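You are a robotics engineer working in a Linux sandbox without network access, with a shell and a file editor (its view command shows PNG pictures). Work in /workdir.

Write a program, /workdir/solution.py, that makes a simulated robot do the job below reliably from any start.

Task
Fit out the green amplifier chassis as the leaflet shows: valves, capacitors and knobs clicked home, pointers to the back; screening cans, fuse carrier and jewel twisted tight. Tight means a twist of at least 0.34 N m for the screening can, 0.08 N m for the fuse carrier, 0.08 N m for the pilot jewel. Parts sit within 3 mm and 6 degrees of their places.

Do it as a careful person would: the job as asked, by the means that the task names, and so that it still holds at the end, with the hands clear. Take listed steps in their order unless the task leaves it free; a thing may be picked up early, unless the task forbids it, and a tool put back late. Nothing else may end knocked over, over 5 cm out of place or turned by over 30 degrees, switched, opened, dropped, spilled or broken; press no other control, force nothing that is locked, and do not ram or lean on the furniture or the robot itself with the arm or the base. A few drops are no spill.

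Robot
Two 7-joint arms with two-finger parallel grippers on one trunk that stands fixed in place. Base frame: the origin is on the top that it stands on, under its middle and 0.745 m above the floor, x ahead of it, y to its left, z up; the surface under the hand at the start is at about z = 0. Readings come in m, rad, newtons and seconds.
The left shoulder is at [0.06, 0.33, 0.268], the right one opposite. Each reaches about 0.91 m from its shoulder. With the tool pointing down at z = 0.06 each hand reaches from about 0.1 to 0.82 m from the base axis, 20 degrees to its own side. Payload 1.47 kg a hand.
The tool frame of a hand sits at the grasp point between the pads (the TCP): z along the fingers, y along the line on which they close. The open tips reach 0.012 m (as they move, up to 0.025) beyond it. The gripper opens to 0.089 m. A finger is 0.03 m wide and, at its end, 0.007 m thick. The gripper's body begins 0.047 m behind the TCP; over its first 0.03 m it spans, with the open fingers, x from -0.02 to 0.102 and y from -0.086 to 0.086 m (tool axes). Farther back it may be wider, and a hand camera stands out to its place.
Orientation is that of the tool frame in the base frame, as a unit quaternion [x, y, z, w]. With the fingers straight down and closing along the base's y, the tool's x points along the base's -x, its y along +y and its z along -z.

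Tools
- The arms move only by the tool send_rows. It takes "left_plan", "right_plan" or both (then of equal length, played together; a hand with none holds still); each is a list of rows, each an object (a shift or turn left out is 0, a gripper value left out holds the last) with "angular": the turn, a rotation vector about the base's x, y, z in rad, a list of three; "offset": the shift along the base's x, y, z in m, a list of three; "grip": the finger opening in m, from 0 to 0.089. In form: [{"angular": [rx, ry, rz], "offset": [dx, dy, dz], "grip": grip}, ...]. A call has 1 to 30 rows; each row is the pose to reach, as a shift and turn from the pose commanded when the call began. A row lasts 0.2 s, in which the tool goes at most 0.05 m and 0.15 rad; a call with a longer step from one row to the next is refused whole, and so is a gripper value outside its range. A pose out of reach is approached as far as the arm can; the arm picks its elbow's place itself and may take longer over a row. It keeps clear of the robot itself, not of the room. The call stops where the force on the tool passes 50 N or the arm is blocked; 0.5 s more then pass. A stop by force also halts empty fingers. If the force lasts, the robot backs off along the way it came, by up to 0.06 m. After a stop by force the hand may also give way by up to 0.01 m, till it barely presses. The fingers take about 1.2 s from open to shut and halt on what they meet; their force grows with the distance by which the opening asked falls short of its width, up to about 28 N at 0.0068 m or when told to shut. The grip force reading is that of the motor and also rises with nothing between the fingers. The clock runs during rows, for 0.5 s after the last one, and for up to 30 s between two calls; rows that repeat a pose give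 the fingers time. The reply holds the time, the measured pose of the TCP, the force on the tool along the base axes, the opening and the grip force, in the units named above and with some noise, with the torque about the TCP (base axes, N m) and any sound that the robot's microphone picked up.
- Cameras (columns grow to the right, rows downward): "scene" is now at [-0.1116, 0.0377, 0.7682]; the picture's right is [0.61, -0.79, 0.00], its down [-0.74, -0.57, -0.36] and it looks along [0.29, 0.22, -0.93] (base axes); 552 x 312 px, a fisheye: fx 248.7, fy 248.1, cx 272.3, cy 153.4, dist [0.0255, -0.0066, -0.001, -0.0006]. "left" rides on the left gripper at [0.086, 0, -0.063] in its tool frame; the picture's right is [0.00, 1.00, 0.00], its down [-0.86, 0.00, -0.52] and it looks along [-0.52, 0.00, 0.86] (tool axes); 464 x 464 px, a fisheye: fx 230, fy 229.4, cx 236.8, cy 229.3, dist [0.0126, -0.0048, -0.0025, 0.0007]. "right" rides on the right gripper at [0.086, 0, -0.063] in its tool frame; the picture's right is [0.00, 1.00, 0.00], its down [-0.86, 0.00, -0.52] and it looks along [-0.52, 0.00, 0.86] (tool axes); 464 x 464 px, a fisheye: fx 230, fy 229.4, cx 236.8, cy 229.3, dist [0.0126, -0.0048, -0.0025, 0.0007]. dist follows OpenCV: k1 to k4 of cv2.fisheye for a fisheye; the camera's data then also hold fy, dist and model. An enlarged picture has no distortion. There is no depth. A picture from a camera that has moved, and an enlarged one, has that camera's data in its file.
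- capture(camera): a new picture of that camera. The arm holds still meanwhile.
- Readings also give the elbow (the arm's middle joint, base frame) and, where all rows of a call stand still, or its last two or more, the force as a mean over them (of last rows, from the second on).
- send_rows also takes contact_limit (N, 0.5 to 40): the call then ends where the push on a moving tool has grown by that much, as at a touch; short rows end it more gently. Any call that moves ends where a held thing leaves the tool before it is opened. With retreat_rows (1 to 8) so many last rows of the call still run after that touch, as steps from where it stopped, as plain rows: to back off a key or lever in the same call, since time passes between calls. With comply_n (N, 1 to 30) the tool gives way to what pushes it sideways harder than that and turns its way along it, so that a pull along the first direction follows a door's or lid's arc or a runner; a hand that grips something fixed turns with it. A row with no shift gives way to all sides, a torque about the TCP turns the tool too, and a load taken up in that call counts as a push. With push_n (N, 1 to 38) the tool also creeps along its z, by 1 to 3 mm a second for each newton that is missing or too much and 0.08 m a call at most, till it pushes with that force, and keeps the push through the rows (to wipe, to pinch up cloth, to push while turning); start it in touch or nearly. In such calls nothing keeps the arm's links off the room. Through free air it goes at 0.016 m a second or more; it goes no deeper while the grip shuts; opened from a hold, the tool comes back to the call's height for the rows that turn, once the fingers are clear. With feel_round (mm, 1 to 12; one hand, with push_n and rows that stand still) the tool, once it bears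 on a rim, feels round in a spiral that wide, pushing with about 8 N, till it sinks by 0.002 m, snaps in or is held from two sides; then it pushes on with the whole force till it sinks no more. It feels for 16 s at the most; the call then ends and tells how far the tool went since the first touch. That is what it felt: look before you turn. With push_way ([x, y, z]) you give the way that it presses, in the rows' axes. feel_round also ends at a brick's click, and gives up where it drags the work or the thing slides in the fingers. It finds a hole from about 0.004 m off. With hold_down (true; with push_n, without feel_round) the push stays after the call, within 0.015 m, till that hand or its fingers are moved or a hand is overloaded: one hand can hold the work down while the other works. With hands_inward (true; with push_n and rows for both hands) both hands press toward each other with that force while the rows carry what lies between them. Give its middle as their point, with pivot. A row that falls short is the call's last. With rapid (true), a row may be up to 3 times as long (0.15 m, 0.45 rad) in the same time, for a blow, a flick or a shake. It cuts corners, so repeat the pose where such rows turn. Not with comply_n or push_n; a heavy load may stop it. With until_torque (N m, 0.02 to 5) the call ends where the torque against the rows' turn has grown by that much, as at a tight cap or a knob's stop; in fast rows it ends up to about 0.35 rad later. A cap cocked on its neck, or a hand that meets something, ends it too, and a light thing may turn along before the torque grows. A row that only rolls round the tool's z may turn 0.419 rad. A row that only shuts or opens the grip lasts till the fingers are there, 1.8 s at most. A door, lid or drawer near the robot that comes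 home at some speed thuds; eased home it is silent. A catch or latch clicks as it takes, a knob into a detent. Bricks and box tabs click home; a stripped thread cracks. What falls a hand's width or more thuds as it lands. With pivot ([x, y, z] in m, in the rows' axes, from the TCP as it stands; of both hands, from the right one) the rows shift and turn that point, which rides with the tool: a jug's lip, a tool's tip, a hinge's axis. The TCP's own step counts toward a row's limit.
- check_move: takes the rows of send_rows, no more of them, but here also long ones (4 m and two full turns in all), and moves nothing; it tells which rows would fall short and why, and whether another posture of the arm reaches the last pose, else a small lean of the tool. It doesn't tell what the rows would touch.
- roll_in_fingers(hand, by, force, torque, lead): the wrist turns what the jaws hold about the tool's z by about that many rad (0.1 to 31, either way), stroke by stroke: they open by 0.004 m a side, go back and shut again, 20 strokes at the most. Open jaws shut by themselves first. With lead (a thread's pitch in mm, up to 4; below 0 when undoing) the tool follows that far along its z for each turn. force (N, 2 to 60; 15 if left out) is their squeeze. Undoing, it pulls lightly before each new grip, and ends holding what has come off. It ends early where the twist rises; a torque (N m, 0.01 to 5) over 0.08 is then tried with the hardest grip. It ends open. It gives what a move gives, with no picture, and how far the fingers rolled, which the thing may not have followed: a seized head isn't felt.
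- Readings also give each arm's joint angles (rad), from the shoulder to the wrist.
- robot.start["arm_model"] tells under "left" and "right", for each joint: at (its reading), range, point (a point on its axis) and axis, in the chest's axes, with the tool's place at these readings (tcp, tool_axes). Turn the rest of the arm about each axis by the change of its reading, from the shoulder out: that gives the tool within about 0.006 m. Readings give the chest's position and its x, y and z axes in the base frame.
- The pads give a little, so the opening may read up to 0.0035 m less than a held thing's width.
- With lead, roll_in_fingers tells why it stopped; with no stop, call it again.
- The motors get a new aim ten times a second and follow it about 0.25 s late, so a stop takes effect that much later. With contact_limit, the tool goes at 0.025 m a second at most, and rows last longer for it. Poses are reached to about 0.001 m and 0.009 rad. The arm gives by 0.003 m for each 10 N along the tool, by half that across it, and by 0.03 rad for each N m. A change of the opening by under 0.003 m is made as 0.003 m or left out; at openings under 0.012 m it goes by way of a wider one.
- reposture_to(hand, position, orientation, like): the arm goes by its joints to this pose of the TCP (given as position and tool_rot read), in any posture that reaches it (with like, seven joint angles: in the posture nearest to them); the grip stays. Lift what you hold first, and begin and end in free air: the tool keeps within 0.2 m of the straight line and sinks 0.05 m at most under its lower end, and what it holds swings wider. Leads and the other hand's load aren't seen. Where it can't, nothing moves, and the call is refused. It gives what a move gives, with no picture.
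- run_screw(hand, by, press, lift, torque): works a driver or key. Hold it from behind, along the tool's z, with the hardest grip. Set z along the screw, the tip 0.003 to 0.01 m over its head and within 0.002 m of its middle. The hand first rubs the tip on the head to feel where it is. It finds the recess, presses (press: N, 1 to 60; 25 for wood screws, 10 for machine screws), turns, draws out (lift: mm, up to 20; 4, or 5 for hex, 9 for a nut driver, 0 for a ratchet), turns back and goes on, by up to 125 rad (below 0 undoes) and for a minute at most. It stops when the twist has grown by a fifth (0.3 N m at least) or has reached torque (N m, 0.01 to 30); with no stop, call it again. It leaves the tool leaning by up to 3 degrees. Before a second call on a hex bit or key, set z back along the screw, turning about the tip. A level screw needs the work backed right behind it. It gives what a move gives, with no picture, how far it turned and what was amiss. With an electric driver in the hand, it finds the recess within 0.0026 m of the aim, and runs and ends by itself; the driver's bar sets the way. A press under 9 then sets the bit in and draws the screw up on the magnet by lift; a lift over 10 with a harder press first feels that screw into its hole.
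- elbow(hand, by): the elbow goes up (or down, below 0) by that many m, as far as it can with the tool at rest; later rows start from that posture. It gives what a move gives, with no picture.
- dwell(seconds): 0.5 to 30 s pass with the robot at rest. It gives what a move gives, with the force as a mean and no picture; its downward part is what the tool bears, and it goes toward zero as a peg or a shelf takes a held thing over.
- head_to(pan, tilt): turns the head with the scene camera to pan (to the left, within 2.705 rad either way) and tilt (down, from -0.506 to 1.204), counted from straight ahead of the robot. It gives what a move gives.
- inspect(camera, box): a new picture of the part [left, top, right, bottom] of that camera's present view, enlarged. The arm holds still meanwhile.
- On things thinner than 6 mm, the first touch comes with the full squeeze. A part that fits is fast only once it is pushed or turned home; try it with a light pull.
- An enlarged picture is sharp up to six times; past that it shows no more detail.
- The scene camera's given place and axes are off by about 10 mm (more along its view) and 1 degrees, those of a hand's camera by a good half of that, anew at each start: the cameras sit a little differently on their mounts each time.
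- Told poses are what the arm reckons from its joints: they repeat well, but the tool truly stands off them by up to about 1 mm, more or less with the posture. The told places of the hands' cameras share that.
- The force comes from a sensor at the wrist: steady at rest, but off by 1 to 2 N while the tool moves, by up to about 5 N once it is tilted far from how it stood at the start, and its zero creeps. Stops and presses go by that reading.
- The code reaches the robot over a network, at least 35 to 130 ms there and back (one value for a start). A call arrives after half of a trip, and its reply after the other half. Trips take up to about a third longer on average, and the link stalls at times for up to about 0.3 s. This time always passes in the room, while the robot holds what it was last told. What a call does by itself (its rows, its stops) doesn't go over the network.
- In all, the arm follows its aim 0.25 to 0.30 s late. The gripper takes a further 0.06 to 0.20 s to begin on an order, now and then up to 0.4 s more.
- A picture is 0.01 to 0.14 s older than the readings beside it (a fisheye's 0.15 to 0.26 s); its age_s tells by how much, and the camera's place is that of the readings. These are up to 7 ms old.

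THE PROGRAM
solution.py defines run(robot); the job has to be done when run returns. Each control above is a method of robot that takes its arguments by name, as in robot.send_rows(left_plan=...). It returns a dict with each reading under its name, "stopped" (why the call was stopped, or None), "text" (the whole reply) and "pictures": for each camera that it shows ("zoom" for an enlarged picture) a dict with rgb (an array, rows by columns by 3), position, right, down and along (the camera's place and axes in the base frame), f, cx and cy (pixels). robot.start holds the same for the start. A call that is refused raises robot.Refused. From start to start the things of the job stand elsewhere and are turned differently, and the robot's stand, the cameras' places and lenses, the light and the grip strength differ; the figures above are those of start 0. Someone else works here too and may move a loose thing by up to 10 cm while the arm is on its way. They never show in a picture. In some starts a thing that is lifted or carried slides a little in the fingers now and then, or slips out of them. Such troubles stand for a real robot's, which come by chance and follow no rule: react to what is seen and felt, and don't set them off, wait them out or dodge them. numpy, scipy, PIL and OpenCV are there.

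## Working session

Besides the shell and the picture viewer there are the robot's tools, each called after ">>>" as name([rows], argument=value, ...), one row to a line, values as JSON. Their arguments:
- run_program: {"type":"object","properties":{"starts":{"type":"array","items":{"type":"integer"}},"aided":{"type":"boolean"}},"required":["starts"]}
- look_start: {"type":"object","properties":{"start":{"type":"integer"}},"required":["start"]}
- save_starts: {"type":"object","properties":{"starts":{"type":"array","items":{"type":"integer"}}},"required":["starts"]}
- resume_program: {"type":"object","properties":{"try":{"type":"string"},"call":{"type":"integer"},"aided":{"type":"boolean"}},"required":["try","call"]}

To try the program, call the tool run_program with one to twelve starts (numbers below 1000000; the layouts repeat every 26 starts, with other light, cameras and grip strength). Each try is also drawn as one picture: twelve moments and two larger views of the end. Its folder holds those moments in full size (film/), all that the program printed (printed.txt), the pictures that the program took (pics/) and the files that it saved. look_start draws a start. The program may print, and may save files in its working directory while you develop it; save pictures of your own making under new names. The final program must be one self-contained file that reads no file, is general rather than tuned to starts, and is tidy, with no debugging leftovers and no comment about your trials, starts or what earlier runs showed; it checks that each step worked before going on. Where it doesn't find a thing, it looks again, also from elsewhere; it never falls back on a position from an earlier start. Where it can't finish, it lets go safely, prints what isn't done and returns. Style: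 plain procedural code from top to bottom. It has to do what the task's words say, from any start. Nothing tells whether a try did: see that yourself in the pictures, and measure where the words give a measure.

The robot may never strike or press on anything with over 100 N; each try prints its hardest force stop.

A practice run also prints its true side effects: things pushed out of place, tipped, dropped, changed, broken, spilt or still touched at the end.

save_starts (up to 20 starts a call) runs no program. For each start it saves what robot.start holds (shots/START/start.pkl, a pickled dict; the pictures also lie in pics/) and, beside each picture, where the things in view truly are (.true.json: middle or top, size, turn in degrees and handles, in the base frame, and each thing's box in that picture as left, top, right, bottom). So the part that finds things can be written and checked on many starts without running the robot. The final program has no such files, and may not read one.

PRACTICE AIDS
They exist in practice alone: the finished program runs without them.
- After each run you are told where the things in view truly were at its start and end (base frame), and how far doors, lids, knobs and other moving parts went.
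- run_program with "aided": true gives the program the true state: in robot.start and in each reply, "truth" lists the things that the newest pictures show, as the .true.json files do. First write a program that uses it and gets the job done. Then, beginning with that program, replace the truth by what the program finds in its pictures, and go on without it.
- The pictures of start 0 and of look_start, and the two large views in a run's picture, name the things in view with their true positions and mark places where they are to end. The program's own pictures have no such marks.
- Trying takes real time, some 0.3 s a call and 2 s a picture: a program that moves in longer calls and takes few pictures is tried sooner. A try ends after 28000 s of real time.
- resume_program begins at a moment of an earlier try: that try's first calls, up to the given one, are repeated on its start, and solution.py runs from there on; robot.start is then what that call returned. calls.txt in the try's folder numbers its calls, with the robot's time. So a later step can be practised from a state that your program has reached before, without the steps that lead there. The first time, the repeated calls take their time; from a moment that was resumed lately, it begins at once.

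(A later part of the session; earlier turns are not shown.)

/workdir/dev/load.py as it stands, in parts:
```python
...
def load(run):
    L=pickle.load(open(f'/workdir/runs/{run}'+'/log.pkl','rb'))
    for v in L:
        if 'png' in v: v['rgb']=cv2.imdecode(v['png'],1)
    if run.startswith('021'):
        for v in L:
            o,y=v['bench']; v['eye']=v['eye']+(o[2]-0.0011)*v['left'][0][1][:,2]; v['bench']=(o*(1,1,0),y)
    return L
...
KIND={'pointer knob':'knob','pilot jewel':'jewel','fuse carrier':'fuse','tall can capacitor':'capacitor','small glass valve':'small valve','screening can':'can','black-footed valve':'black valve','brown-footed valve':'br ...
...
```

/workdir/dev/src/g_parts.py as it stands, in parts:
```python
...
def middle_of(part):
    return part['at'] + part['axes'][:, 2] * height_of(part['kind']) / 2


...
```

```bash
cd /workdir; cat dev/src/f_bench.py dev/src/g_parts.py
```

```text
# ---------------------------------------------------------------- the chassis and the calibration

SOCKETS = [place for kind in ('brown valve', 'black valve', 'small valve') for place in PLACES[kind]]


def match_chassis(view, middle, half, step, yaws):
    """Origin and yaw of the chassis, roughly, from its green top and its light sockets; or None."""
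    points = grid(vec(*middle[:2], 0.066), np.eye(3), half, step)
    red, green, blue = np.log(sample(view['rgb'], project(view, points)) + np.float32(8)).transpose(2, 0, 1)
    greenness = green - (red + blue) / 2
    image = np.dstack([((greenness - np.median(greenness)) / 0.14).clip(-0.2, 1), green])
    best = (0.55, None)
    for yaw in yaws:
        x, y, _ = (grid(np.zeros(3), np.eye(3), 0.212, step) @ about_z(yaw) / MM).transpose(2, 0, 1)
        top, rim = (np.abs(x) < 160) & (np.abs(y) < 85), (np.abs(x) < 182) & (np.abs(y) < 107)
        light, dark = [np.any([np.hypot(x - s[0], y - s[1]) < 14 for s in group], 0)
                       for group in (SOCKETS[3:], SOCKETS[:3])]
        painted = top & ~light & ~dark & ~((np.abs(x) > 78) & (y > 28))
        pattern = np.dstack([painted / painted.sum() - (rim & ~top) / (rim & ~top).sum(),
                             0.2 * (light / light.sum() - dark / dark.sum())])
        _, score, _, (u, v) = cv2.minMaxLoc(cv2.matchTemplate(image, pattern.astype(np.float32), cv2.TM_CCORR))
        if score > best[0]:
            best = (score, (points[v + len(x) // 2, u + len(x) // 2] * (1, 1, 0), yaw))
    return best[1]


def find_chassis():
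    for pan, tilt in ((0.5, 1.0), (0.0, 0.9), (1.0, 0.9), (-0.5, 0.9), (0.5, 0.7)):
        call('head_to', pan=pan, tilt=tilt)
        view = told_view(call('capture', camera='scene')['pictures']['scene'])
        found = match_chassis(view, vec(0.45, 0.1), (0.55, 0.7), 0.004, np.radians(np.arange(-180, 180, 3)))
        if found:
            set_bench(*found)
            return True
    return False


def find_socket(view, place, reach):
    """Where the ring of contacts of this socket shows in the plane of its top, or None."""
    step, octal = 0.0002, place[2] > 14
    if octal:
        dots = [(8.7 * np.cos(a), 8.7 * np.sin(a), 1.6) for a in np.arange(8) * np.pi / 4]
    else:
        dots = [(6.1 * np.cos(a), 6.1 * np.sin(a), 1.05) for a in np.arange(9) * np.pi / 5] + [(0, 0, 2.8)]
    half = 0.0124 if octal else 0.009
    flat = grid(np.zeros(3), np.eye(3), half, step) / MM
    pattern = sum(((r - np.hypot(flat[..., 0] - x, flat[..., 1] - y)) / 0.4 + 0.5).clip(0, 1) for x, y, r in dots)
    middle = on_bench(place[0], place[1], place[3])
    patch = sample(view['rgb'][..., 1], project(view, grid(middle, BENCH['axes'], half + reach, step)))
    match = cv2.matchTemplate(patch.astype(np.float32), (pattern if octal else -pattern).astype(np.float32),
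                              cv2.TM_CCOEFF_NORMED)
    _, best, _, (u, v) = cv2.minMaxLoc(match)
    if best < 0.6 or min(u, v) == 0 or max(u, v) == len(match) - 1:
        return None
    return middle + BENCH['axes'] @ vec(u - len(match) // 2, v - len(match) // 2, 0) * step


def adjust(hand, sightings, slack):
    """Fit the camera's mount and the chassis to the sightings. Returns the changes and the scatter."""
    def misses(x):
        shift, turned, errors = BENCH['origin'] + x[6:9], about_z(BENCH['yaw'] + x[9]), []
        for view, direction, place in sightings:
            view = corrected(view, x)
            local = (shift + turned @ vec(place[0], place[1], place[3]) * MM - view['eye']) @ view['axes']
            errors.append(np.cross(local, direction) / 0.0003)
        return np.r_[np.ravel(errors), x / np.r_[np.repeat([0.006, 0.012], 3), slack]]
    fit = least_squares(misses, np.zeros(10), loss='soft_l1', x_scale=0.01)
    return fit.x, 0.0003 * np.median(np.abs(fit.fun[:-10]))


def calibrate(hand):
    """Look at the sockets from several sides to correct the camera's mount; the first hand also
    settles the bench frame."""
    first, sightings, views = not BENCH.get('exact'), [], 0
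    for yaw, lean, height, x, y in ((1.6, 0.1, 0.3, 0, -10), (1.6, 0, 0.15, 85, -40), (0.1, 0, 0.16, 100, -20),
                                    (-1.5, 0, 0.16, -40, 10), (-1.5, 0, 0.26, 60, 0), (-3.0, 0, 0.16, 40, -20),
                                    (0.1, 0, 0.16, -30, -20), (-3.0, 0.5, 0.22, -100, -20), (-1.5, 0, 0.16, 100, 10),
                                    (0.8, 0.5, 0.2, 130, 70), (-0.8, 0.5, 0.2, 150, -70), (0, 0.6, 0.2, 220, 0),
                                    (2.4, 0, 0.16, 70, -30), (-2.3, 0, 0.16, 70, 10)):
        axes = about_z(BENCH['yaw'] + yaw) @ about_y(np.pi - lean)
        position = on_bench(x, y, 76) + height * UP - axes @ MOUNTS[hand]['eye']
        joints, _ = best_posture(hand, position, axes, tool_balls(hand), obstacles(hand), 0.015, joints_of(hand))
        if joints is None or not go_and_settle(hand, joints):
            continue
        if first and not sightings:
            yaws = BENCH['yaw'] + np.radians(np.arange(-6, 7))
            set_bench(*match_chassis(photograph(hand), BENCH['origin'], 0.27, 0.002, yaws)
                      or (BENCH['origin'], BENCH['yaw']))
        for group in (SOCKETS[:3], SOCKETS[3:]):
            view = zoom(hand, on_bench(np.mean([place[0] for place in group]), -8, 77), 0.075)
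            for place in group if view else ():
                seen = find_socket(view, place, 0.02)
                if seen is not None:
                    sightings.append((view, unit((seen - view['eye']) @ view['axes']), place))
        views += 1
        if views >= (7 if first else 4) and len(sightings) >= 3.5 * views:
            break
    if len(sightings) < 8:
        return False
    change, scatter = adjust(hand, sightings, (0.05, 0.05, 0.0003, 0.1) if first else (2e-4, 2e-4, 2e-4, 5e-4))
    if scatter > 0.0007:
        return False
    MOUNTS[hand] = dict(corrected(MOUNTS[hand], change), exact=True)
    if first:
        set_bench(BENCH['origin'] + change[6:9], BENCH['yaw'] + change[9])
        BENCH['exact'] = True
    return True


# ---------------------------------------------------------------- the parts

def turned(*profile):
    """The corners of a body of revolution, from (radius, height) pairs in mm."""
    ring = about_z(np.arange(24) * np.pi / 12)[:, :, 0]
    return np.vstack([radius * ring + height * UP for radius, height in profile]) * MM


def prism(low, high, *half_outline):
    return np.array([(x, side * y, z) for x, y in half_outline for side in (1, -1) for z in (low, high)]) * MM


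def octal_valve(foot):
    return [('pins', turned((3.8, 0), (9.8, 2), (9.8, 12.5))), (foot, turned((16.2, 12.5), (16.2, 40))),
            ('glass', turned((15.1, 40), (15.1, 77), (13.5, 82.5), (9.5, 87.3), (3, 90)))]


# A part's own frame has its origin in the middle of its underside, z up, and x along a knob's pointer.
# Its shape is a stack of convex pieces, each of one material.
SHAPES = {
    'knob': [('cream', turned((11.4, 0), (11.4, 5.5))),
             ('cream', prism(5.5, 21, (-12, 6.4), (5.3, 6.4), (16.7, 0.8))),
             ('line', prism(21, 21.1, (0, 0.8), (15.5, 0.8)))],
    'jewel': [('mirror', turned((11.3, 0), (11.3, 14))), ('metal', turned((11.3, 14), (11.3, 14.1))),
              ('red', turned((9.2, 14.1), (8, 18), (5, 21.3), (1, 22.7)))],
    'fuse': [('metal', turned((3, 0), (3, 10.7))), ('black', turned((3.7, 10.7), (3.7, 18))),
             ('black', turned((11.5, 18), (11.5, 30.3), (10, 31.3)))],
    'capacitor': [('blue', turned((16, 0), (17.3, 1.4), (17.3, 68.6), (16, 70))),
                  ('disc', turned((13.5, 70), (13.5, 70.1)))],
    'small valve': [('pins', turned((6.5, 0), (6.5, 6))),
                    ('glass', turned((9, 6), (10.4, 8), (10.4, 47), (9, 51.5), (6, 54.6), (2, 56)))],
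    'can': [('hollow', turned((12, -0.2), (12, -0.1))), ('metal', turned((14.6, 0), (14.6, 69.3))),
            ('mirror', turned((14.6, 69.3), (14.6, 69.4))), ('hollow', turned((5, 69.4), (5, 69.5)))],
    'black valve': octal_valve('black'),
    'brown valve': octal_valve('brown'),
}
HULLS = {                                   # mm: radius and heights of the cylinders that hold a part
    'knob': [(11.5, 0, 21)], 'jewel': [(11.4, 0, 15), (8, 15, 23)], 'fuse': [(3.7, 0, 18), (11.7, 18, 31.3)],
    'capacitor': [(17.5, 0, 70)], 'small valve': [(6.5, 0, 6), (10.5, 6, 56)], 'can': [(14.8, 0, 69.5)],
    'black valve': [(10, 0, 12.5), (16.2, 12.5, 90)], 'brown valve': [(10, 0, 12.5), (16.2, 12.5, 90)],
}
RACK_HOLES = {'small valve': [(-223.5, y, 21) for y in (-75, -5, 65)],      # bench mm of the underside
              'black valve': [(-291.5, y, 15) for y in (-75, -5, 65)],
              'brown valve': [(-291.5, y, 15) for y in (-75, -5, 65)]}


def height_of(kind):
    return HULLS[kind][-1][2] * MM


def middle_of(part):
    return part['at'] + part['axes'][:, 2] * height_of(part['kind']) / 2


def placed(kind, middle, axes):
    return {'kind': kind, 'at': middle - axes[:, 2] * height_of(kind) / 2, 'axes': axes}


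def corners_of(part):
    return part['at'] + np.vstack([corners for _, corners in SHAPES[part['kind']]]) @ part['axes'].T


def part_solids(part):
    at, axes = part['at'], part['axes']
    solids = [(at + axes[:, 2] * (low + high) / 2 * MM, axes, vec(radius, (high - low) / 2) * MM)
              for radius, low, high in HULLS[part['kind']]]
    if part['kind'] == 'knob':
        solids.append((at + axes @ vec(2.4, 0, 13.3) * MM, axes, vec(14.4, 6.4, 7.7) * MM))
    return solids


def part_balls(part):
    """The part as a set of small balls on its outside."""
    balls = []
    for radius, low, high in HULLS[part['kind']]:
        heights = np.linspace(low + 2, high - 2, int((high - low) / 14) + 2)
        balls += [turned(*[(radius - 2, z) for z in heights])[::3]]
    if part['kind'] == 'knob':
        balls += [prism(8, 19, (-10, 4.4), (14.7, 0))]
    centres = part['at'] + np.vstack(balls) @ part['axes'].T
    return np.c_[centres, np.full(len(centres), 0.002)]


def floor_under(point):
    """The height of the table, the board, the rack or the chassis under this point."""
    x, y, _ = in_bench(point)
    tops = [z1 for x0, x1, y0, y1, _, z1 in (BOXES[name] for name in ('board', 'rack', 'chassis'))
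            if x0 < x < x1 and y0 < y < y1]
    return max(tops, default=0) * MM


def rest_turns(kind, count):
    """The ways in which a loose part can lie or stand, in so many headings."""
    yaws = about_z(np.arange(count) * 2 * np.pi / count)
    if kind == 'knob':
        return [yaw @ turn([lean, 0, 0]) for lean in (0, 1.8, -1.8, np.pi) for yaw in yaws[::2]]
    return list(yaws @ about_y(np.pi / 2)) + ([] if 'valve' in kind else [np.eye(3), about_y(np.pi)])
```

```bash
cd /workdir; cat dev/src/h_vision.py; cat dev/t1.py dev/e16.py
```

```text
# ---------------------------------------------------------------- seeing the parts

# The looks of a pixel are its brightness, its red and its blue against its green, and its contrast
# with its neighbours, all as logarithms after balancing the picture. Each entry is mean and spread.
GROUNDS = {
    'table': ((4.80, -0.03, -0.04, -3.8), (0.20, 0.020, 0.025, 0.45)),
    'board': ((4.86, 0.19, -0.24, -3.8), (0.20, 0.022, 0.045, 0.50)),
    'rack': ((5.03, 0.23, -0.46, -3.6), (0.22, 0.040, 0.085, 0.55)),
    'chassis': ((4.30, -0.20, -0.18, -3.5), (0.25, 0.070, 0.070, 0.60)),
}
MATERIALS = {
    'cream': ((5.02, 0.07, -0.19, -2.5), (0.30, 0.040, 0.055, 0.9)),
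    'line': ((4.30, 0.07, -0.12, -0.7), (0.40, 0.040, 0.050, 0.5)),
    'black': ((3.62, 0.05, -0.04, -2.2), (0.33, 0.045, 0.045, 1.0)),
    'metal': ((5.02, 0.02, -0.06, -2.6), (0.27, 0.035, 0.040, 0.8)),
    'hollow': ((4.45, 0.04, -0.10, -2.4), (0.35, 0.055, 0.060, 0.8)),
    'disc': ((5.00, 0.10, -0.11, -2.8), (0.30, 0.080, 0.085, 1.0)),
    'glass': ((4.72, 0.09, -0.15, -1.9), (0.28, 0.085, 0.115, 0.6)),
    'pins': ((4.50, 0.05, -0.12, -1.2), (0.60, 0.060, 0.075, 0.6)),
    'red': ((4.23, 1.25, -0.11, -1.9), (0.25, 0.250, 0.080, 1.0)),
    'brown': ((4.20, 0.64, -0.43, -3.0), (0.25, 0.120, 0.120, 0.9)),
    'blue': ((4.35, -0.33, 0.42, -3.2), (0.22, 0.110, 0.100, 0.8)),
}
ANYTHING = ((4.6, 0.05, -0.1, -2.6), (0.7, 0.22, 0.22, 1.2))


def pierce(eye, rays, solid):
    """How far each ray runs until it enters the solid; infinite where it misses it."""
    middle, axes, half = solid
    start, along = (eye - middle) @ axes, rays @ axes + 1e-12
    ends = (-half[[0, -2, -1]] - start) / along, (half[[0, -2, -1]] - start) / along
    near, far = np.minimum(*ends).max(-1), np.maximum(*ends).min(-1)
    if len(half) == 2:
        a, b = (along[..., :2] ** 2).sum(-1), along[..., :2] @ start[:2]
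        root = np.sqrt((b * b - a * (start[:2] @ start[:2] - half[0] ** 2)).clip(0))
        near, far = np.maximum(near, (-b - root) / a), np.minimum(far, (root - b) / a)
    return np.where((near < far) & (near > 0), near, np.inf)


def rays_of(view, pixels):
    flat = (pixels - vec(view['cx'], view['cy'])) / view['f']
    return unit(np.concatenate([flat, np.ones(flat.shape[:-1] + (1,))], -1) @ view['axes'].T)


def gripper_solids(hand):
    """The fingers and the palm, as far as the hand's own camera sees them."""
    (position, axes), half = pose_of(hand), gap_of(hand) / 2
    tip = fingertip(2 * half)
    boxes = [((0, 0, -0.085), (0.03, 0.09, 0.04))]
    for s in (1, -1):
        boxes += [((0, s * (half + 0.008), tip - 0.025), (0.0155, 0.008, 0.0255)),
                  ((0, s * (half + 0.03), -0.04), (0.018, 0.028, 0.03))]
    return [(position + axes @ middle, axes, vec(*size)) for middle, size in boxes]


def fit_of(looks, valid, model):
    """The logarithm of how well the valid looks suit a model, with room for outliers."""
    mean, spread = np.float32(model)
    return -5 * np.log1p((valid * ((looks - mean) / spread) ** 2).sum(-1) / 6) - valid @ np.log(spread)


def blur(image, sigma):
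    return cv2.GaussianBlur(np.float32(image), (0, 0), sigma)


def grounds_in(view, gripper):
    """A coarse map of the view: the distance to the fixed thing in each pixel, and which ground it is."""
    rays = rays_of(view, np.dstack(np.meshgrid(*[(np.arange(100) + 0.5) * len(view['rgb']) / 100 - 0.5] * 2)))
    depth, ground = -view['eye'][2] / rays[..., 2].clip(None, -0.01), np.zeros((100, 100), int)
    others = [solid for part in PARTS if part.get('fitted') for solid in part_solids(part)]
    for name, solid in [*BENCH['solids'].items(), *enumerate(others + gripper)]:
        run = pierce(view['eye'], rays, solid)
        ground[run < depth] = list(GROUNDS).index(name) if name in GROUNDS else -1
        depth = np.minimum(depth, run)
    x, y, _ = in_bench(view['eye'] + depth[..., None] * rays).transpose(2, 0, 1)
    return depth, np.where((y > -370) & (np.abs(x) < 700), ground, -1)


def balance(looks, ground, step):
    """The smooth offset by which light and camera shift the looks of the known grounds."""
    off = (cv2.resize(looks, (100, 100), interpolation=cv2.INTER_AREA) - np.float32(list(GROUNDS.values()))[ground, 0])
    weight = (ground >= 0) / (1 + np.exp(3 * off[..., 3]))
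    if weight.sum() < 20:
        return 0
    local = whole = np.median(off[weight > 0.5 * weight.max()], 0)
    for _ in range(3):
        trust = weight / (1 + (((off - local) / (0.3, 0.03, 0.04, 0.6)) ** 2).sum(-1)) ** 2
        sigma = 0.018 / step / len(looks) * 100
        local = (blur(off * trust[..., None], sigma) + 0.004 * whole) / (blur(trust, sigma)[..., None] + 0.004)
    return cv2.resize(np.float32(local * (1, 1, 1, 0)), looks.shape[:2])


def study(picture, point, half, step):
    """The picture redrawn to face the point at step metres a pixel, with each material's evidence."""
    count, reach = int(half / step), np.linalg.norm(point - picture['eye'])
    view = dict(eye=picture['eye'], axes=frame(point - picture['eye'], picture['axes'][:, 0]), f=reach / step,
                cx=count, cy=count, step=step)
    source = project(picture, grid(point, view['axes'], count * step, step))
    view['rgb'], size = sample(picture['rgb'], source), (2 * count + 1,) * 2
    inside = ((source > 3) & (source < len(picture['rgb']) - 4)).all(-1)
    depth, ground = grounds_in(view, picture['gripper'])
    ground[cv2.resize(np.float32(inside), (100, 100), interpolation=cv2.INTER_AREA) < 0.99] = -1
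    logs = np.log(blur(view['rgb'], 0.8) + 8)
    down, right = np.gradient(blur(logs, 0.0003 / step) * np.float32(MM / step), axis=(0, 1))
    slope = np.sqrt((right ** 2 + down ** 2).mean(-1))
    looks = np.dstack([logs.mean(-1), logs[..., 0] - logs[..., 1], logs[..., 2] - logs[..., 1],
                       np.log(blur(slope, 0.0007 / step) + 0.01)])
    looks -= balance(looks, ground, step)
    valid = np.float32(np.dstack([inside] + [inside & (view['rgb'].max(-1) < 250)] * 3))
    ground = cv2.resize(ground, size, interpolation=cv2.INTER_NEAREST)
    known = np.float32(ground >= 0)
    plain = fit_of(looks, valid, ANYTHING) - 2.5 * known
    for k, model in enumerate(GROUNDS.values()):
        near = cv2.dilate(np.uint8(ground == k), np.ones((int(0.008 / step),) * 2)) > 0
        plain[near] = np.maximum(plain[near], fit_of(looks[near], valid[near], model))
    most = np.where(ground < 0, 0.5, 3) * inside
    evidence = {name: np.float32((fit_of(looks, valid, model) - plain).clip(-3 * inside, most))
                for name, model in MATERIALS.items()}
    evidence['mirror'] = evidence[None] = np.zeros(size, np.float32)
    noise = np.percentile(slope[inside], 25).clip(0.008, 0.04) if inside.any() else 0.04
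    edges = np.dstack([(right ** 2 - down ** 2).mean(-1), 2 * (right * down).mean(-1)])
    edges *= (inside / (slope ** 2 + (4 * noise) ** 2))[..., None]
    return dict(view, logs=logs, looks=looks, evidence=evidence, noise=noise, edges=edges, ground=ground,
                depth=cv2.resize(depth, size, interpolation=cv2.INTER_NEAREST) * inside)


def paint(view, part, size, scale=1.0, shift=0.0):
    """An image with the number of the part's piece seen in each pixel, or -1; and the pieces' pixels."""
    pieces = [corners for _, corners in SHAPES[part['kind']]]
    level = (view['eye'] - part['at']) @ part['axes'][:, 2]
    pixels = [np.float32(project(view, part['at'] + corners @ part['axes'].T) * scale + shift) for corners in pieces]
    image = np.full((size, size), -1, np.int8)
    for k in np.argsort([-abs(np.clip(level, c[:, 2].min(), c[:, 2].max()) - level) for c in pieces]):
        cv2.fillConvexPoly(image, np.int32(np.round(cv2.convexHull(pixels[k]) * 16)), int(k), shift=4)
    return image, pixels


def on_floor(view, kind, ray, axes, floor=None):
    """The part, turned like this, where the ray through its middle lets it rest."""
    height = -corners_of(placed(kind, np.zeros(3), axes))[:, 2].min()
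    if floor is None:
        floor = floor_under(view['eye'] + ray * (height + 0.006 - view['eye'][2]) / ray[2])
    return placed(kind, view['eye'] + ray * (height + floor - view['eye'][2]) / ray[2], axes)


def search(view, kind, point, reach, step, turns, most):
    """The likeliest poses, at most so many, of a part that rests within reach of the point."""
    scale, margin = view['step'] / step, int(0.62 * height_of(kind) / step) + int(0.008 / step)
    source = project(view, point) + grid(np.zeros(2), np.eye(2), margin + int(reach / step), 1) / scale
    colours = np.dstack([view['evidence'][material] for material, _ in SHAPES[kind]])
    colours, edges = [sample(cv2.blur(image, (round(1 / scale),) * 2), source) for image in (colours, view['edges'])]
    maps = []
    for axes in turns:
        part = on_floor(view, kind, unit(point - view['eye']), axes)
        pieces = paint(view, part, 2 * margin + 1, scale, margin - project(view, point) * scale)[0]
        down, right = np.gradient(blur(pieces >= 0, 0.8))
        rim = np.dstack([right ** 2 - down ** 2, 2 * right * down]) / (np.hypot(right, down)[..., None] + 1e-3)
        inner = np.float32(pieces[..., None] == np.arange(colours.shape[-1]))
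        maps.append(cv2.matchTemplate(colours, inner, cv2.TM_CCORR) * (step / MM) ** 2
                    + cv2.matchTemplate(edges, rim, cv2.TM_CCORR) * 20 * step / MM)
    maps, found = np.array(maps), []
    while len(found) < most and maps.max() > 0:
        k, v, u = np.unravel_index(maps.argmax(), maps.shape)
        found.append(dict(on_floor(view, kind, rays_of(view, source[v + margin, u + margin]), turns[k]),
                          score=maps.max()))
        sides = [0, 2] if kind == 'knob' else [2]
        alike = ((np.array(turns) * turns[k]).sum(1)[:, sides] > 0.6).all(1) | (reach > 0.05)
        near = int(0.45 * height_of(kind) / step) + 2
        maps[alike, max(v - near, 0):v + near + 1, max(u - near, 0):u + near + 1] = 0
    return found


def leanings(view, part):
    """The pose itself, and the ways in which a long part may lean on the board's edge near there."""
    axis, middle, poses = part['axes'][:, 2], middle_of(part), [part]
    low, high = (floor_under(middle + side * 0.6 * height_of(part['kind']) * axis) for side in (-1, 1))
    if abs(axis[2]) < 0.5 and abs(high - low) > 0.005:
        poses += [on_floor(view, part['kind'], unit(middle - view['eye']),
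                           turn(np.cross(axis, UP) * lean * np.sign(high - low)) @ part['axes'], min(low, high))
                  for lean in (0.19, 0.32)]
    return poses


def outline(view, part):
    """Points on the part's visible edges, the edges' normals, and the evidence for an edge along these."""
    image, pixels = paint(view, part, len(view['rgb']))
    materials = [material for material, _ in SHAPES[part['kind']]] + [None]
    points, normals, pieces = [], [], []
    for k, (_, corners) in enumerate(SHAPES[part['kind']]):
        loop = cv2.convexHull(pixels[k], returnPoints=False)[:, 0]
        loop = np.r_[loop, loop[0]]
        sides = np.diff(pixels[k][loop], axis=0)
        length = np.r_[0, np.linalg.norm(sides, axis=1).cumsum()]
        at = np.arange(0.5, length[-1], 0.0012 / view['step'])
        points.append(np.transpose([np.interp(at, length, values) for values in corners[loop].T]))
        normals.append(unit(sides[np.searchsorted(length, at) - 1, ::-1] * (1, -1)))
        pieces += [k] * len(at)
    points, normals = part['at'] + np.vstack(points) @ part['axes'].T, np.vstack(normals)
    on = project(view, points)
    probes = np.int32(np.round([on - 1.6 * normals, on + 1.6 * normals, on])).clip(0, len(image) - 1)
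    inner, outer = image[probes[:2, :, 1], probes[:2, :, 0]]
    run = np.linalg.norm(points - view['eye'], axis=1)
    keep = (inner == pieces) & (outer != inner) & (run < view['depth'][probes[2, :, 1], probes[2, :, 0]] + 0.004)
    points, normals, on, inner, outer = points[keep], normals[keep], on[keep], inner[keep], outer[keep]
    if len(points) < 10:
        return None
    lines = on[:, None] + normals[:, None] * ALONG[:, None] * MM / view['step']
    across = normals[:, None, ::-1] * (1, -1) * 0.0004 / view['step']
    logs = sum(sample(view['logs'], lines + k * across) for k in (-2, -1, 0, 1, 2)) / 5
    contrast = np.sqrt((np.gradient(logs, ALONG, axis=1) ** 2).mean(-1)) / view['noise']
    edge = 0.7 * contrast ** 2 / (contrast ** 2 + 3 ** 2) + 0.15 * np.log1p(contrast / 5)
    evidence = np.array([sample(view['evidence'][material], lines) for material in materials])
    lead = (evidence[inner, np.arange(len(inner))] - evidence[outer, np.arange(len(inner))]).clip(-3, 3)
    region = 0.25 * (lead.cumsum(1) - lead / 2)
    return points, normals, edge, 4 * edge + 0.6 * (region - region.max(1, keepdims=True)).clip(-5)


ALONG = np.arange(-20, 21) * 0.25           # mm across an edge


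def refine(views, part, slack, windows=(2.5, 1.2, 0.6, 0.35), axes=np.eye(3)):
    """Move the part until its edges lie on those in the views. slack says how far its shift and its turn
    (along and about these axes) may stray from the pose given."""
    both = np.kron(np.eye(2), axes)
    firm, total = both @ np.diag(1 / np.square(slack)) @ both.T, np.zeros(6)
    for window in windows:
        slopes, scores, middle = [], [], middle_of(part)
        for view in views:
            seen = outline(view, part)
            if seen is not None:
                points, normals, _, score = seen
                moved = project(view, points[:, None] + 1e-4 * np.eye(3)) - project(view, points)[:, None]
                slope = (moved * normals[:, None]).sum(-1) / 1e-4 * view['step'] / MM
                slopes.append(np.c_[slope, np.cross(points - middle, slope)])
                scores.append(score)
        if not slopes:
            break
        slope, chance, change = np.vstack(slopes), np.exp(np.vstack(scores)), np.zeros(6)
        for _ in range(8):
            weight = chance * np.exp(-0.5 * ((ALONG - (slope @ change)[:, None]) / window) ** 2)
            mass = weight.sum(1) + 1e-9
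            trust = mass / (mass + 8 * window / 0.25) / (3 * (0.3 + window) ** 2)
            offset = weight @ ALONG / mass
            change = np.linalg.solve(slope.T * trust @ slope + firm, slope.T @ (trust * offset) - firm @ total)
        total += change
        part = dict(part, **placed(part['kind'], middle + change[:3], turn(change[3:]) @ part['axes']))
    return part


def rate(views, part):
    """How well the part in this pose suits the views: its evidence in all, and per area and per edge."""
    area = colour = length = sharp = 1e-6
    for view in views:
        image, seen = paint(view, part, len(view['rgb']))[0], outline(view, part)
        if seen is not None:
            image[view['depth'] < np.linalg.norm(middle_of(part) - view['eye']) - 0.03] = -1
            for k, (material, _) in enumerate(SHAPES[part['kind']]):
                colour += view['evidence'][material][image == k].sum() * (view['step'] / MM) ** 2
            area += (image >= 0).sum() * (view['step'] / MM) ** 2
            length += len(seen[2])
            sharp += seen[2][:, np.abs(ALONG) < 0.3].max(1).clip(0, 1).sum()
    return dict(part, score=colour + 25 * (sharp - 0.45 * length), colour=colour / area, sharp=sharp / length)


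exec(open('/workdir/dev/load.py').read())
starts=[int(a) for a in sys.argv[1:]] or (0,4,6,14,21,24,11,2)
ims=[]; OUT=[]
for s in starts:
    L=load('021_start%d'%s); G={}
    for v in L:
        if v['tag']=='close': G.setdefault(tuple(v['thing']['centre']),[]).append(v)
    for c,vs in G.items():
        t=vs[0]['thing']; kind=KIND.get(t['name'])
        if kind is None: continue
        t0=time.time(); c=vec(*c); half=0.065 if height_of(kind)>0.05 else 0.045
        views=[study(enter(v),c,half,0.0003 if half>0.05 else 0.00022) for v in vs]; t1=time.time()
        cands=[q for p in search(views[0],kind,c,0.012,0.001,rest_turns(kind,72),4) for q in leanings(views[0],p)]
        for h in RACK_HOLES.get(kind,()):
            p=dict(kind=kind,at=on_bench(*h),axes=np.eye(3))
            if np.linalg.norm(middle_of(p)-c)<0.02: cands.append(p)
        t2=time.time()
        res=sorted([rate(views,refine(views,p,(0.01,0.01,0.004,0.2,0.2,0.3))) for p in cands],key=lambda p:-p['score'])
        if not res: print(s,kind,'none'); ims+=[overlay(w,[],txt='none') for w in views]; continue
        res=res[:1]+[r for r in res if r['axes'][:,2]@res[0]['axes'][:,2]<0.8 or (kind=='knob' and r['axes'][:,0]@res[0]['axes'][:,0]<0.8)]; p=res[0]; m=middle_of(p)+(p['axes'][:,0]*0.0023 if kind=='knob' else 0); e=(m-c)*1e3; tilt=np.degrees(np.arccos(p['axes'][2,2]))
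        bad=np.abs(e).max()>1.5 or abs(tilt-t['tilt'])>3
        print('%s %2d %-12s n%d'%('!!' if bad else '  ',s,kind,len(views)),e.round(1),'tilt %.0f/%d'%(tilt,t['tilt']),'score %.0f next %.0f col %.2f sharp %.2f'%(p['score'],res[1]['score'] if len(res)>1 else 0,p['colour'],p['sharp']),'t %.2f %.2f %.2f'%(t1-t0,t2-t1,time.time()-t2))
        ims+=[overlay(w,[p],txt="%d %s"%(s,kind)) for w in views if (np.abs(e).max()>2.2 or abs(tilt-t["tilt"])>3.5) and kind!="small valve"]; OUT.append((s,p,bad,[ (w['looks'],paint(w,p,len(w['rgb']))[0],w['ground']) for w in views]))
montage(ims[:24],6,scale=0.72)
pickle.dump(OUT,open('/tmp/fits.pkl','wb'))
def part_solids(part): return [rod(part['c']-0.03*UP,part['c']+part['h']*UP,part['r'])]
def holding(hand): return True
VERB=False
SURVEY=[(-400,-130),(-420,140),(-150,-210),(-150,160),(100,160),(130,-190),(340,100),(350,-130)]
def run(robot):
    NOW.update(robot.start,robot=robot); note_mounts(robot.start['pictures']); T=robot.start['truth']
    find_chassis()
    for h in ('left','right'):
        take_turn(h); m=MOUNTS[h]; ok=calibrate(h); print(h,ok,(BENCH['origin']*1000).round(1),np.degrees(BENCH['yaw']).round(2),((MOUNTS[h]['eye']-m['eye'])*1000).round(1),round(NOW['clock']))
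    h='left'; take_turn(h); red=(0,None); TT={}
    for x,y in SURVEY:
        ok=look_at(h,on_bench(x,y,15),0.36)
        keep(photograph(h),'wide')
        for t in NOW['truth']: TT[t['name'],tuple(np.round(t['centre'],2))]=t
        for dx in (-75,75):
            for dy in (-75,75):
                v=keep(zoom(h,on_bench(x+dx,y+dy,15),0.11),'tile')
                if v is None: continue
                for t in NOW['truth']: TT[t['name'],tuple(np.round(t['centre'],2))]=t
    for t in T: TT[t['name'],tuple(np.round(t['centre'],2))]=t
    things=[]
    for t in TT.values():
        if not any(u['name']==t['name'] and np.linalg.norm(vec(*u['centre'])-t['centre'])<0.01 for u in things): things.append(t)
    print(len(things),[t['name'][:5] for t in things if t not in T])
    for t in things: PARTS.append(dict(c=vec(*t['centre']),h=t['foot_top_z'][1]-t['centre'][2],r=0.02 if t['tilt']<30 else t['size'][2]/2,t=t))
    for p in sorted(PARTS,key=lambda p:np.arctan2(p['c'][1]-0.33,p['c'][0]-0.06)):
        t=p['t']; c=p['c']
        if in_bench(c)[0]<-700 or max(t['size'])>0.1: continue
        a=np.radians(t['yaw']+90); d=vec(np.cos(a),np.sin(a),0); d=d*np.sign(d@(vec(0.35,0.25,0)-c))
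        for k,side in enumerate((UP,unit(UP+0.9*d))):
            if not look_at(h,c,0.19,side,but=[p]): print('no view',t['name'],c); continue
            keep(zoom(h,c,0.065 if max(t['size'])>0.05 else 0.045),'close',thing=t,k=k)
    LOG[0]['things']=things
    save()
```

View /workdir/start0/pics/000_scene.png

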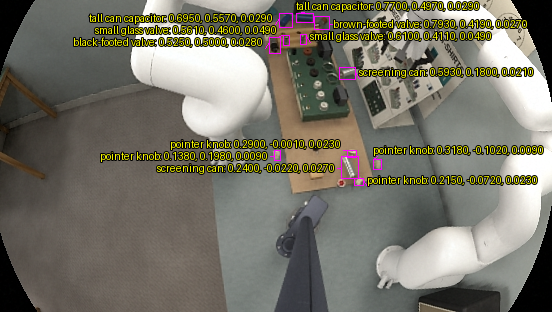

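```bash
cd /workdir; cat dev/tab.py; python3 dev/tab.py | head -80; ls runs
```

```text
import json,sys
for s in range(26):
    al={}
    for c in ['scene','right','left']:
        d=json.load(open(f'shots/{s}/pics/000_{c}.true.json'))
        for t in d['things']:
            al[(t['name'],tuple(t['centre']))]=t
        extra=[k for k in d if k not in('time_s','things')]
        if extra: print(extra)
    print('start',s,len(al))
    line=[]
    for k in sorted(al):
        t=al[k]
        if t['name']=='small glass valve' and s>3: 
            continue
        line.append('%s(%d,%d,%d y%d t%d)'%(t['name'].split()[0][:5],*[round(1000*x) for x in t['centre']],t['yaw'],t['tilt']))
    print('   ',' '.join(line))
start 0 16
    black(367,500,16 y17 t91) black(525,500,28 y-37 t91) brown(793,419,27 y89 t91) fuse(225,99,24 y-41 t90) point(138,198,9 y18 t100) point(215,-72,23 y72 t0) point(290,-1,23 y27 t0) point(318,-102,9 y-57 t107) scree(72,1,15 y24 t90) scree(240,-22,27 y-35 t90) scree(593,180,21 y55 t79) small(561,460,49 y-135 t0) small(610,411,49 y-135 t0) small(660,361,49 y-135 t0) tall(695,557,29 y-77 t90) tall(770,497,29 y-149 t90)
start 1 16
    black(436,430,27 y60 t91) black(581,581,27 y-112 t91) brown(734,475,28 y24 t91) fuse(224,152,24 y48 t90) point(121,167,11 y-117 t0) point(162,-69,9 y38 t107) point(273,-27,23 y104 t0) point(294,-78,23 y-17 t0) scree(216,287,15 y-116 t90) scree(223,86,27 y175 t90) scree(457,-50,15 y131 t90) small(561,460,49 y-135 t0) small(610,411,49 y-135 t0) small(660,361,49 y-135 t0) tall(719,563,28 y71 t70) tall(799,466,29 y-132 t90)
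start 2 16
    black(412,575,16 y159 t91) black(694,494,60 y-135 t0) brown(843,646,16 y-138 t91) fuse(192,56,23 y-52 t90) point(169,142,23 y-46 t0) point(290,-32,23 y128 t0) point(303,136,23 y-49 t0) point(345,-67,9 y-38 t107) scree(181,325,15 y94 t90) scree(339,15,27 y-123 t90) scree(407,52,26 y-169 t89) small(596,496,49 y-135 t0) small(646,446,49 y-135 t0) small(695,397,49 y-135 t0) tall(795,513,29 y148 t90) tall(841,443,26 y-37 t75)
start 3 16
    black(462,510,23 y97 t102) black(658,459,60 y-135 t0) brown(872,532,16 y-142 t91) fuse(252,470,12 y-72 t90) point(99,178,11 y14 t0) point(214,-91,11 y30 t0) point(225,79,23 y-127 t0) point(275,-71,23 y-135 t0) scree(209,327,15 y-21 t90) scree(330,-30,27 y-69 t90) scree(531,109,15 y-76 t90) small(561,460,49 y-135 t0) small(610,411,49 y-135 t0) small(660,361,49 y-135 t0) tall(717,587,25 y58 t77) tall(818,236,18 y-63 t90)
start 4 16
    black(426,456,26 y168 t71) black(564,567,27 y82 t91) brown(822,273,16 y-37 t91) fuse(277,343,12 y-26 t90) point(90,153,11 y-90 t0) point(225,58,23 y-103 t0) point(229,-66,23 y-148 t0) point(320,0,23 y149 t0) scree(315,278,27 y-89 t90) scree(335,122,27 y41 t90) scree(542,105,15 y-88 t90) tall(737,458,29 y-148 t90) tall(755,513,29 y-111 t90)
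start 5 16
    black(393,393,28 y14 t90) black(442,453,27 y107 t91) brown(739,463,28 y44 t91) fuse(242,311,12 y-134 t90) point(66,116,9 y100 t100) point(142,-19,11 y-130 t0) point(196,-43,23 y-81 t0) point(236,45,23 y-143 t0) scree(256,212,27 y-68 t90) scree(339,82,27 y-16 t90) scree(545,117,14 y87 t90) tall(719,542,29 y69 t90) tall(840,456,18 y-71 t90)
start 6 16
    black(423,416,28 y110 t91) black(563,553,28 y119 t91) brown(796,404,25 y-6 t107) fuse(253,212,24 y-120 t90) point(130,182,9 y6 t100) point(195,21,23 y-44 t0) point(210,-85,14 y-21 t18) point(334,41,23 y-20 t0) scree(278,277,27 y127 t90) scree(304,-18,27 y100 t90) scree(504,65,14 y-7 t90) tall(722,569,26 y13 t74) tall(766,519,28 y35 t108)
start 7 16
    black(414,456,24 y93 t75) black(609,508,60 y-135 t0) brown(738,469,28 y-165 t91) fuse(143,135,24 y92 t90) point(178,23,23 y-35 t0) point(268,-83,23 y-5 t0) point(302,358,11 y-109 t0) point(331,-30,23 y-146 t0) scree(57,125,15 y159 t90) scree(65,-50,15 y-161 t90) scree(603,181,17 y-73 t85) tall(726,596,17 y85 t90) tall(798,401,26 y-62 t105)
start 8 16
    black(372,481,16 y-17 t91) black(500,552,22 y84 t102) brown(741,455,28 y50 t91) fuse(105,90,24 y73 t90) point(124,177,11 y108 t0) point(181,26,23 y-39 t0) point(322,-4,23 y-131 t0) point(327,49,23 y40 t0) scree(153,233,15 y139 t90) scree(296,97,47 y-135 t0) scree(424,-8,15 y-27 t90) tall(676,516,30 y-129 t90) tall(872,594,18 y67 t90)
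start 9 16
    black(412,395,27 y26 t91) black(460,457,28 y112 t91) brown(800,465,28 y39 t91) fuse(212,157,24 y90 t90) point(123,112,23 y147 t0) point(258,-107,23 y-114 t0) point(348,-90,9 y-53 t107) point(361,3,23 y127 t0) scree(224,107,27 y127 t90) scree(298,310,26 y-63 t89) scree(532,120,21 y7 t103) tall(733,328,25 y-87 t103) tall(800,324,17 y112 t90)
start 10 16
    black(504,644,16 y-101 t91) black(658,459,60 y-135 t0) brown(844,254,16 y-43 t91) fuse(126,59,24 y-32 t90) point(165,-49,9 y165 t100) point(224,-40,23 y53 t0) point(316,88,23 y-134 t0) point(327,320,23 y88 t0) scree(106,182,15 y6 t90) scree(423,-23,15 y-8 t90) scree(563,152,21 y-85 t78) tall(683,540,47 y-135 t0) tall(766,454,30 y-176 t90)
start 11 16
    black(429,395,28 y101 t91) black(533,586,22 y86 t78) brown(827,438,25 y-79 t108) fuse(140,91,24 y48 t90) point(226,98,23 y70 t0) point(229,-104,11 y28 t0) point(238,291,11 y58 t0) point(304,40,23 y81 t0) scree(178,-78,14 y-128 t90) scree(215,164,27 y-73 t90) scree(486,55,15 y-68 t90) tall(736,488,30 y-33 t90) tall(771,292,17 y74 t90)
start 12 16
    black(448,418,28 y115 t91) black(537,579,24 y93 t76) brown(791,300,16 y112 t91) fuse(173,192,24 y148 t90) point(256,89,23 y-107 t0) point(269,328,11 y-85 t0) point(296,124,23 y35 t0) point(338,94,23 y113 t0) scree(85,169,15 y117 t90) scree(145,9,27 y-131 t90) scree(380,17,26 y174 t89) tall(683,540,47 y-135 t0) tall(742,446,29 y-139 t90)
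start 13 16
    black(402,556,16 y80 t91) black(495,478,28 y163 t91) brown(782,446,28 y101 t91) fuse(110,125,24 y-112 t90) pilot(276,100,24 y-31 t0) point(183,-40,23 y103 t0) point(212,287,11 y26 t0) point(277,-54,23 y-106 t0) point(376,-47,9 y-36 t107) scree(94,172,15 y-40 t90) scree(281,17,27 y-170 t90) scree(359,30,27 y-78 t90) tall(713,341,29 y141 t90) tall(720,537,29 y-173 t90)
start 14 16
    black(384,473,15 y180 t91) black(433,524,15 y176 t91) brown(893,545,16 y36 t91) fuse(131,215,12 y55 t90) point(81,147,9 y136 t100) point(164,-13,23 y-165 t0) point(253,-46,23 y4 t0) point(302,99,23 y13 t0) scree(289,287,26 y-94 t91) scree(424,15,22 y27 t102) scree(465,91,27 y90 t90) tall(733,501,30 y-104 t90) tall(748,381,30 y138 t90)
start 15 16
    black(440,453,28 y113 t90) black(512,511,28 y115 t91) brown(708,409,60 y-135 t0) fuse(158,105,24 y174 t90) point(157,-43,9 y-64 t107) point(183,-63,11 y-142 t0) point(212,188,23 y-8 t0) point(383,-66,9 y-59 t107) scree(78,233,14 y-26 t90) scree(255,-80,26 y103 t89) scree(481,74,21 y-89 t79) tall(721,500,30 y-136 t90) tall(815,486,25 y83 t103)
start 16 16
    black(455,630,16 y84 t91) black(579,582,27 y11 t91) brown(762,289,16 y111 t91) fuse(283,247,24 y-49 t90) point(180,255,9 y80 t100) point(266,-64,23 y-167 t0) point(273,-4,23 y-137 t0) point(303,59,23 y-161 t0) scree(141,22,27 y37 t90) scree(291,125,27 y79 t90) scree(554,153,15 y-132 t90) tall(731,536,29 y-162 t90) tall(805,402,25 y-82 t76)
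start 17 16
    black(488,467,28 y-61 t91) black(552,592,24 y94 t75) brown(878,543,16 y-121 t91) fuse(235,285,12 y108 t90) point(106,103,23 y104 t0) point(179,-59,11 y-104 t0) point(260,-67,23 y-36 t0) point(267,94,23 y-116 t0) scree(292,144,27 y10 t90) scree(316,294,27 y-21 t90) scree(368,59,27 y-165 t90) tall(725,538,30 y-136 t90) tall(743,480,47 y-135 t0)
start 18 16
    black(344,405,16 y-64 t91) black(582,555,28 y-42 t91) brown(828,395,16 y-61 t91) fuse(162,226,12 y41 t90) point(256,175,23 y145 t0) point(263,108,23 y-131 t0) point(308,-47,23 y16 t0) point(308,30,23 y72 t0) scree(203,-91,22 y173 t104) scree(304,266,27 y-87 t90) scree(593,175,14 y-54 t90) tall(706,545,29 y-173 t90) tall(731,459,30 y-142 t90)
start 19 16
    black(457,521,22 y88 t80) black(658,459,60 y-135 t0) brown(736,335,16 y-42 t91) fuse(164,245,12 y157 t90) point(175,14,23 y23 t0) point(242,247,23 y-15 t0) point(267,-73,23 y-155 t0) point(271,62,23 y-20 t0) scree(185,-148,15 y82 t90) scree(273,125,27 y-52 t90) scree(425,-58,15 y128 t90) tall(734,464,30 y-131 t90) tall(894,398,18 y141 t90)
start 20 16
    black(374,481,16 y100 t91) black(559,606,23 y88 t103) brown(803,397,23 y-4 t104) fuse(303,338,12 y-115 t90) point(152,-32,11 y22 t0) point(216,-57,23 y-152 t0) point(302,-52,23 y107 t0) point(305,273,23 y100 t0) scree(124,105,27 y104 t90) scree(275,42,27 y-100 t90) scree(516,67,15 y133 t90) tall(771,261,18 y98 t90) tall(799,468,29 y148 t90)
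start 21 16
    black(484,467,28 y174 t91) black(557,568,27 y-81 t91) brown(708,409,60 y-135 t0) fuse(166,248,16 y146 t180) point(118,101,23 y121 t0) point(220,82,23 y-7 t0) point(292,-69,23 y29 t0) point(335,-33,23 y149 t0) scree(213,-104,21 y120 t78) scree(243,236,26 y-114 t91) scree(451,40,21 y3 t103) tall(788,462,29 y171 t90) tall(814,623,18 y-113 t90)
start 22 16
    black(403,480,18 y120 t94) black(501,491,28 y-21 t91) brown(734,284,16 y-78 t91) fuse(191,186,24 y38 t90) point(115,188,11 y-118 t0) point(198,-49,23 y55 t0) point(267,21,23 y-119 t0) point(305,-32,23 y123 t0) scree(225,61,27 y-69 t90) scree(311,339,25 y176 t111) scree(438,-13,15 y-45 t90) tall(719,504,30 y-113 t90) tall(793,445,29 y110 t90)
start 23 16
    black(505,632,16 y-34 t91) black(658,459,60 y-135 t0) brown(929,328,16 y-50 t91) fuse(118,190,12 y31 t90) point(172,-4,23 y-169 t0) point(283,305,23 y63 t0) point(305,-41,23 y-61 t0) point(307,99,23 y-25 t0) scree(191,303,15 y-94 t90) scree(234,-68,26 y-173 t89) scree(605,187,15 y-44 t90) tall(693,508,30 y46 t90) tall(861,387,18 y-175 t90)
start 24 16
    black(412,402,28 y117 t91) black(456,545,16 y163 t91) brown(672,531,28 y-109 t91) fuse(24,205,12 y130 t90) point(181,-34,23 y46 t0) point(203,30,23 y-165 t0) point(257,228,23 y145 t0) point(284,-38,23 y-44 t0) scree(193,276,15 y-25 t90) scree(234,-81,26 y-164 t91) scree(422,-48,15 y105 t90) tall(750,311,17 y-45 t90) tall(906,413,18 y167 t90)
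start 25 16
    black(402,393,28 y137 t91) black(500,492,28 y117 t91) brown(846,495,16 y64 t91) fuse(147,159,24 y87 t90) point(276,246,23 y170 t0) point(286,-33,23 y93 t0) point(293,146,23 y10 t0) point(386,-39,9 y-55 t107) scree(191,27,26 y111 t90) scree(252,330,15 y-33 t90) scree(590,156,14 y-4 t90) tall(683,517,30 y-128 t90) tall(757,514,29 y129 t90)
003_start1
004_start0
005_start0
006_start0
007_start0
007_start2
007_start5
008_start0
009_start0
010_start0
011_start2
012_start10
013_start10
014_start10
015_start8
016_start8
017_start24
018_start10
019_start10
019_start3
019_start5
019_start8
020_start5
020_start8
021_start0
021_start11
021_start14
021_start2
021_start21
021_start24
021_start4
021_start6
```

```bash
cd /workdir; cat > dev/t3.py <<'E'
exec(open('/workdir/dev/load.py').read())
import pickle
F=pickle.load(open('/tmp/fits.pkl','rb')) if __import__('os').path.exists('/tmp/fits.pkl') else []
for s in (0,4,6,14,21,24,11,2):
    L=load('021_start%d'%s); T=L[0]['things']
    print(s,[ (t['name'],t['centre'],t['tilt']) for t in T if t['name'] not in KIND or 'jewel' in t['name']])
    for s2,p,bad,_ in F:
        if s2!=s or abs(p['axes'][2,2])>0.8: continue
        t=min(T,key=lambda t:np.linalg.norm(middle_of(p)-t['centre']))
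        a=p['axes'][:,2]; d=(np.degrees(np.arctan2(a[1],a[0]))-t['yaw']+180)%360-180
        print('    ',p['kind'],round(d),t['tilt'],p['axes'][2].round(2) if p['kind']=='knob' else '', end=';')
    print()
print(T[0])
E
python3 dev/t3.py; cat dev/e15.py | head -80
```

```text
0 [('pilot jewel', [0.177, -0.028, 0.024], 0)]
     can 90 90 ;     can -91 90 ;     knob 112 100 [-0.36  0.92 -0.18];     knob 0 107 [ 0.01 -0.96 -0.29];     fuse 90 90 ;     can -77 79 ;     brown valve 86 91 ;     capacitor 91 90 ;     capacitor 88 90 ;     black valve 87 91 ;     black valve 87 91 ;
4 []
     can -93 90 ;     can 90 90 ;     can 90 90 ;     brown valve 90 91 ;     fuse -180 90 ;     capacitor 90 90 ;     capacitor 89 90 ;     black valve 162 71 ;     black valve 86 91 ;
6 [('pilot jewel', [0.353, 0.088, 0.024], 0)]
     knob 112 100 [-0.36  0.92 -0.17];     can -90 90 ;     fuse -90 90 ;     can -90 90 ;     can 91 90 ;     brown valve -21 107 ;     black valve 88 91 ;     capacitor -179 108 ;     capacitor -163 74 ;     black valve 88 91 ;
14 []
     knob 68 100 [-0.34 -0.92 -0.19];     fuse 180 90 ;     can -90 102 ;     can 94 90 ;     can -88 91 ;     capacitor -90 90 ;     capacitor 90 90 ;     black valve 88 91 ;     black valve 89 91 ;
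21 []
     can -87 78 ;     can -58 103 ;     can -87 91 ;     capacitor -88 90 ;     black valve 87 91 ;     capacitor -90 90 ;     black valve -87 91 ;
24 []
     fuse 90 90 ;     can 88 91 ;     can -90 90 ;     can 0 90 ;     capacitor 90 90 ;     black valve 88 91 ;     brown valve 88 91 ;     black valve -91 91 ;
11 []
     can -90 90 ;     fuse 90 90 ;     can 90 90 ;     can 90 90 ;     capacitor -90 90 ;     black valve 88 91 ;     capacitor -90 90 ;     black valve -147 78 ;
2 [('pilot jewel', [0.199, 0.027, 0.024], 0)]
     fuse -90 90 ;     knob 0 107 [ 0.01 -0.96 -0.29];     can 89 90 ;     can -92 89 ;     can 90 90 ;     capacitor 177 75 ;     black valve -90 91 ;
{'name': 'brown-footed valve', 'centre': [0.843, 0.646, 0.016], 'size': [0.032, 0.032, 0.09], 'yaw': -138.0, 'tilt': 91, 'foot_top_z': [-0.007, 0.039]}
def part_solids(part): return []
def holding(hand): return True
VERB=False
def run(robot):
    NOW.update(robot.start,robot=robot); note_mounts(robot.start['pictures'])
    set_bench(vec(0.4555,0.2494,0),np.radians(-135))
    hand='left'; take_turn(hand)
    for x,y,top in ((85,-8,76),(-129,-62,82)):
      for yaw in (0,np.pi/2,np.pi,-np.pi/2):
        axes=about_z(yaw)@about_y(np.pi)
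        p=on_bench(x,y,top+24-9)
        q,_=best_posture(hand,p+0.05*UP,axes,hand_balls(0.04),obstacles(hand),0.005,joints_of(hand))
        if q is None or not travel(hand,q,(p+0.05*UP,axes)): print('skip',x,yaw); continue
        set_grip(hand,0.034); slide(hand,p,axes,contact_limit=6); call('dwell',seconds=0.5); F0=vec(*NOW['left_ft_force'])
        p0=pose_of(hand)[0]; set_grip(hand,0); call('dwell',seconds=0.5); F1=vec(*NOW['left_ft_force'])-F0; p1=pose_of(hand)[0]
        send(hand,[{}]*8,comply_n=1);  call('dwell',seconds=0.5); F2=vec(*NOW['left_ft_force'])-F0; p2=pose_of(hand)[0]
        ya=axes[:,1]; n='xy'[int(abs(ya[1])>0.5)]; k=int(abs(ya[1])>0.5)
        print(x,'yaw %4.0f'%np.degrees(yaw),n,'pos %.2f %.2f %.2f'%tuple(1e3*(pp-p)[k] for pp in (p0,p1,p2)),'F %.1f %.1f'%(F1[k],F2[k]),'gap',gap_of(hand),joints_of(hand).round(1))
        set_grip(hand,0.034); slide(hand,p+0.05*UP)
```

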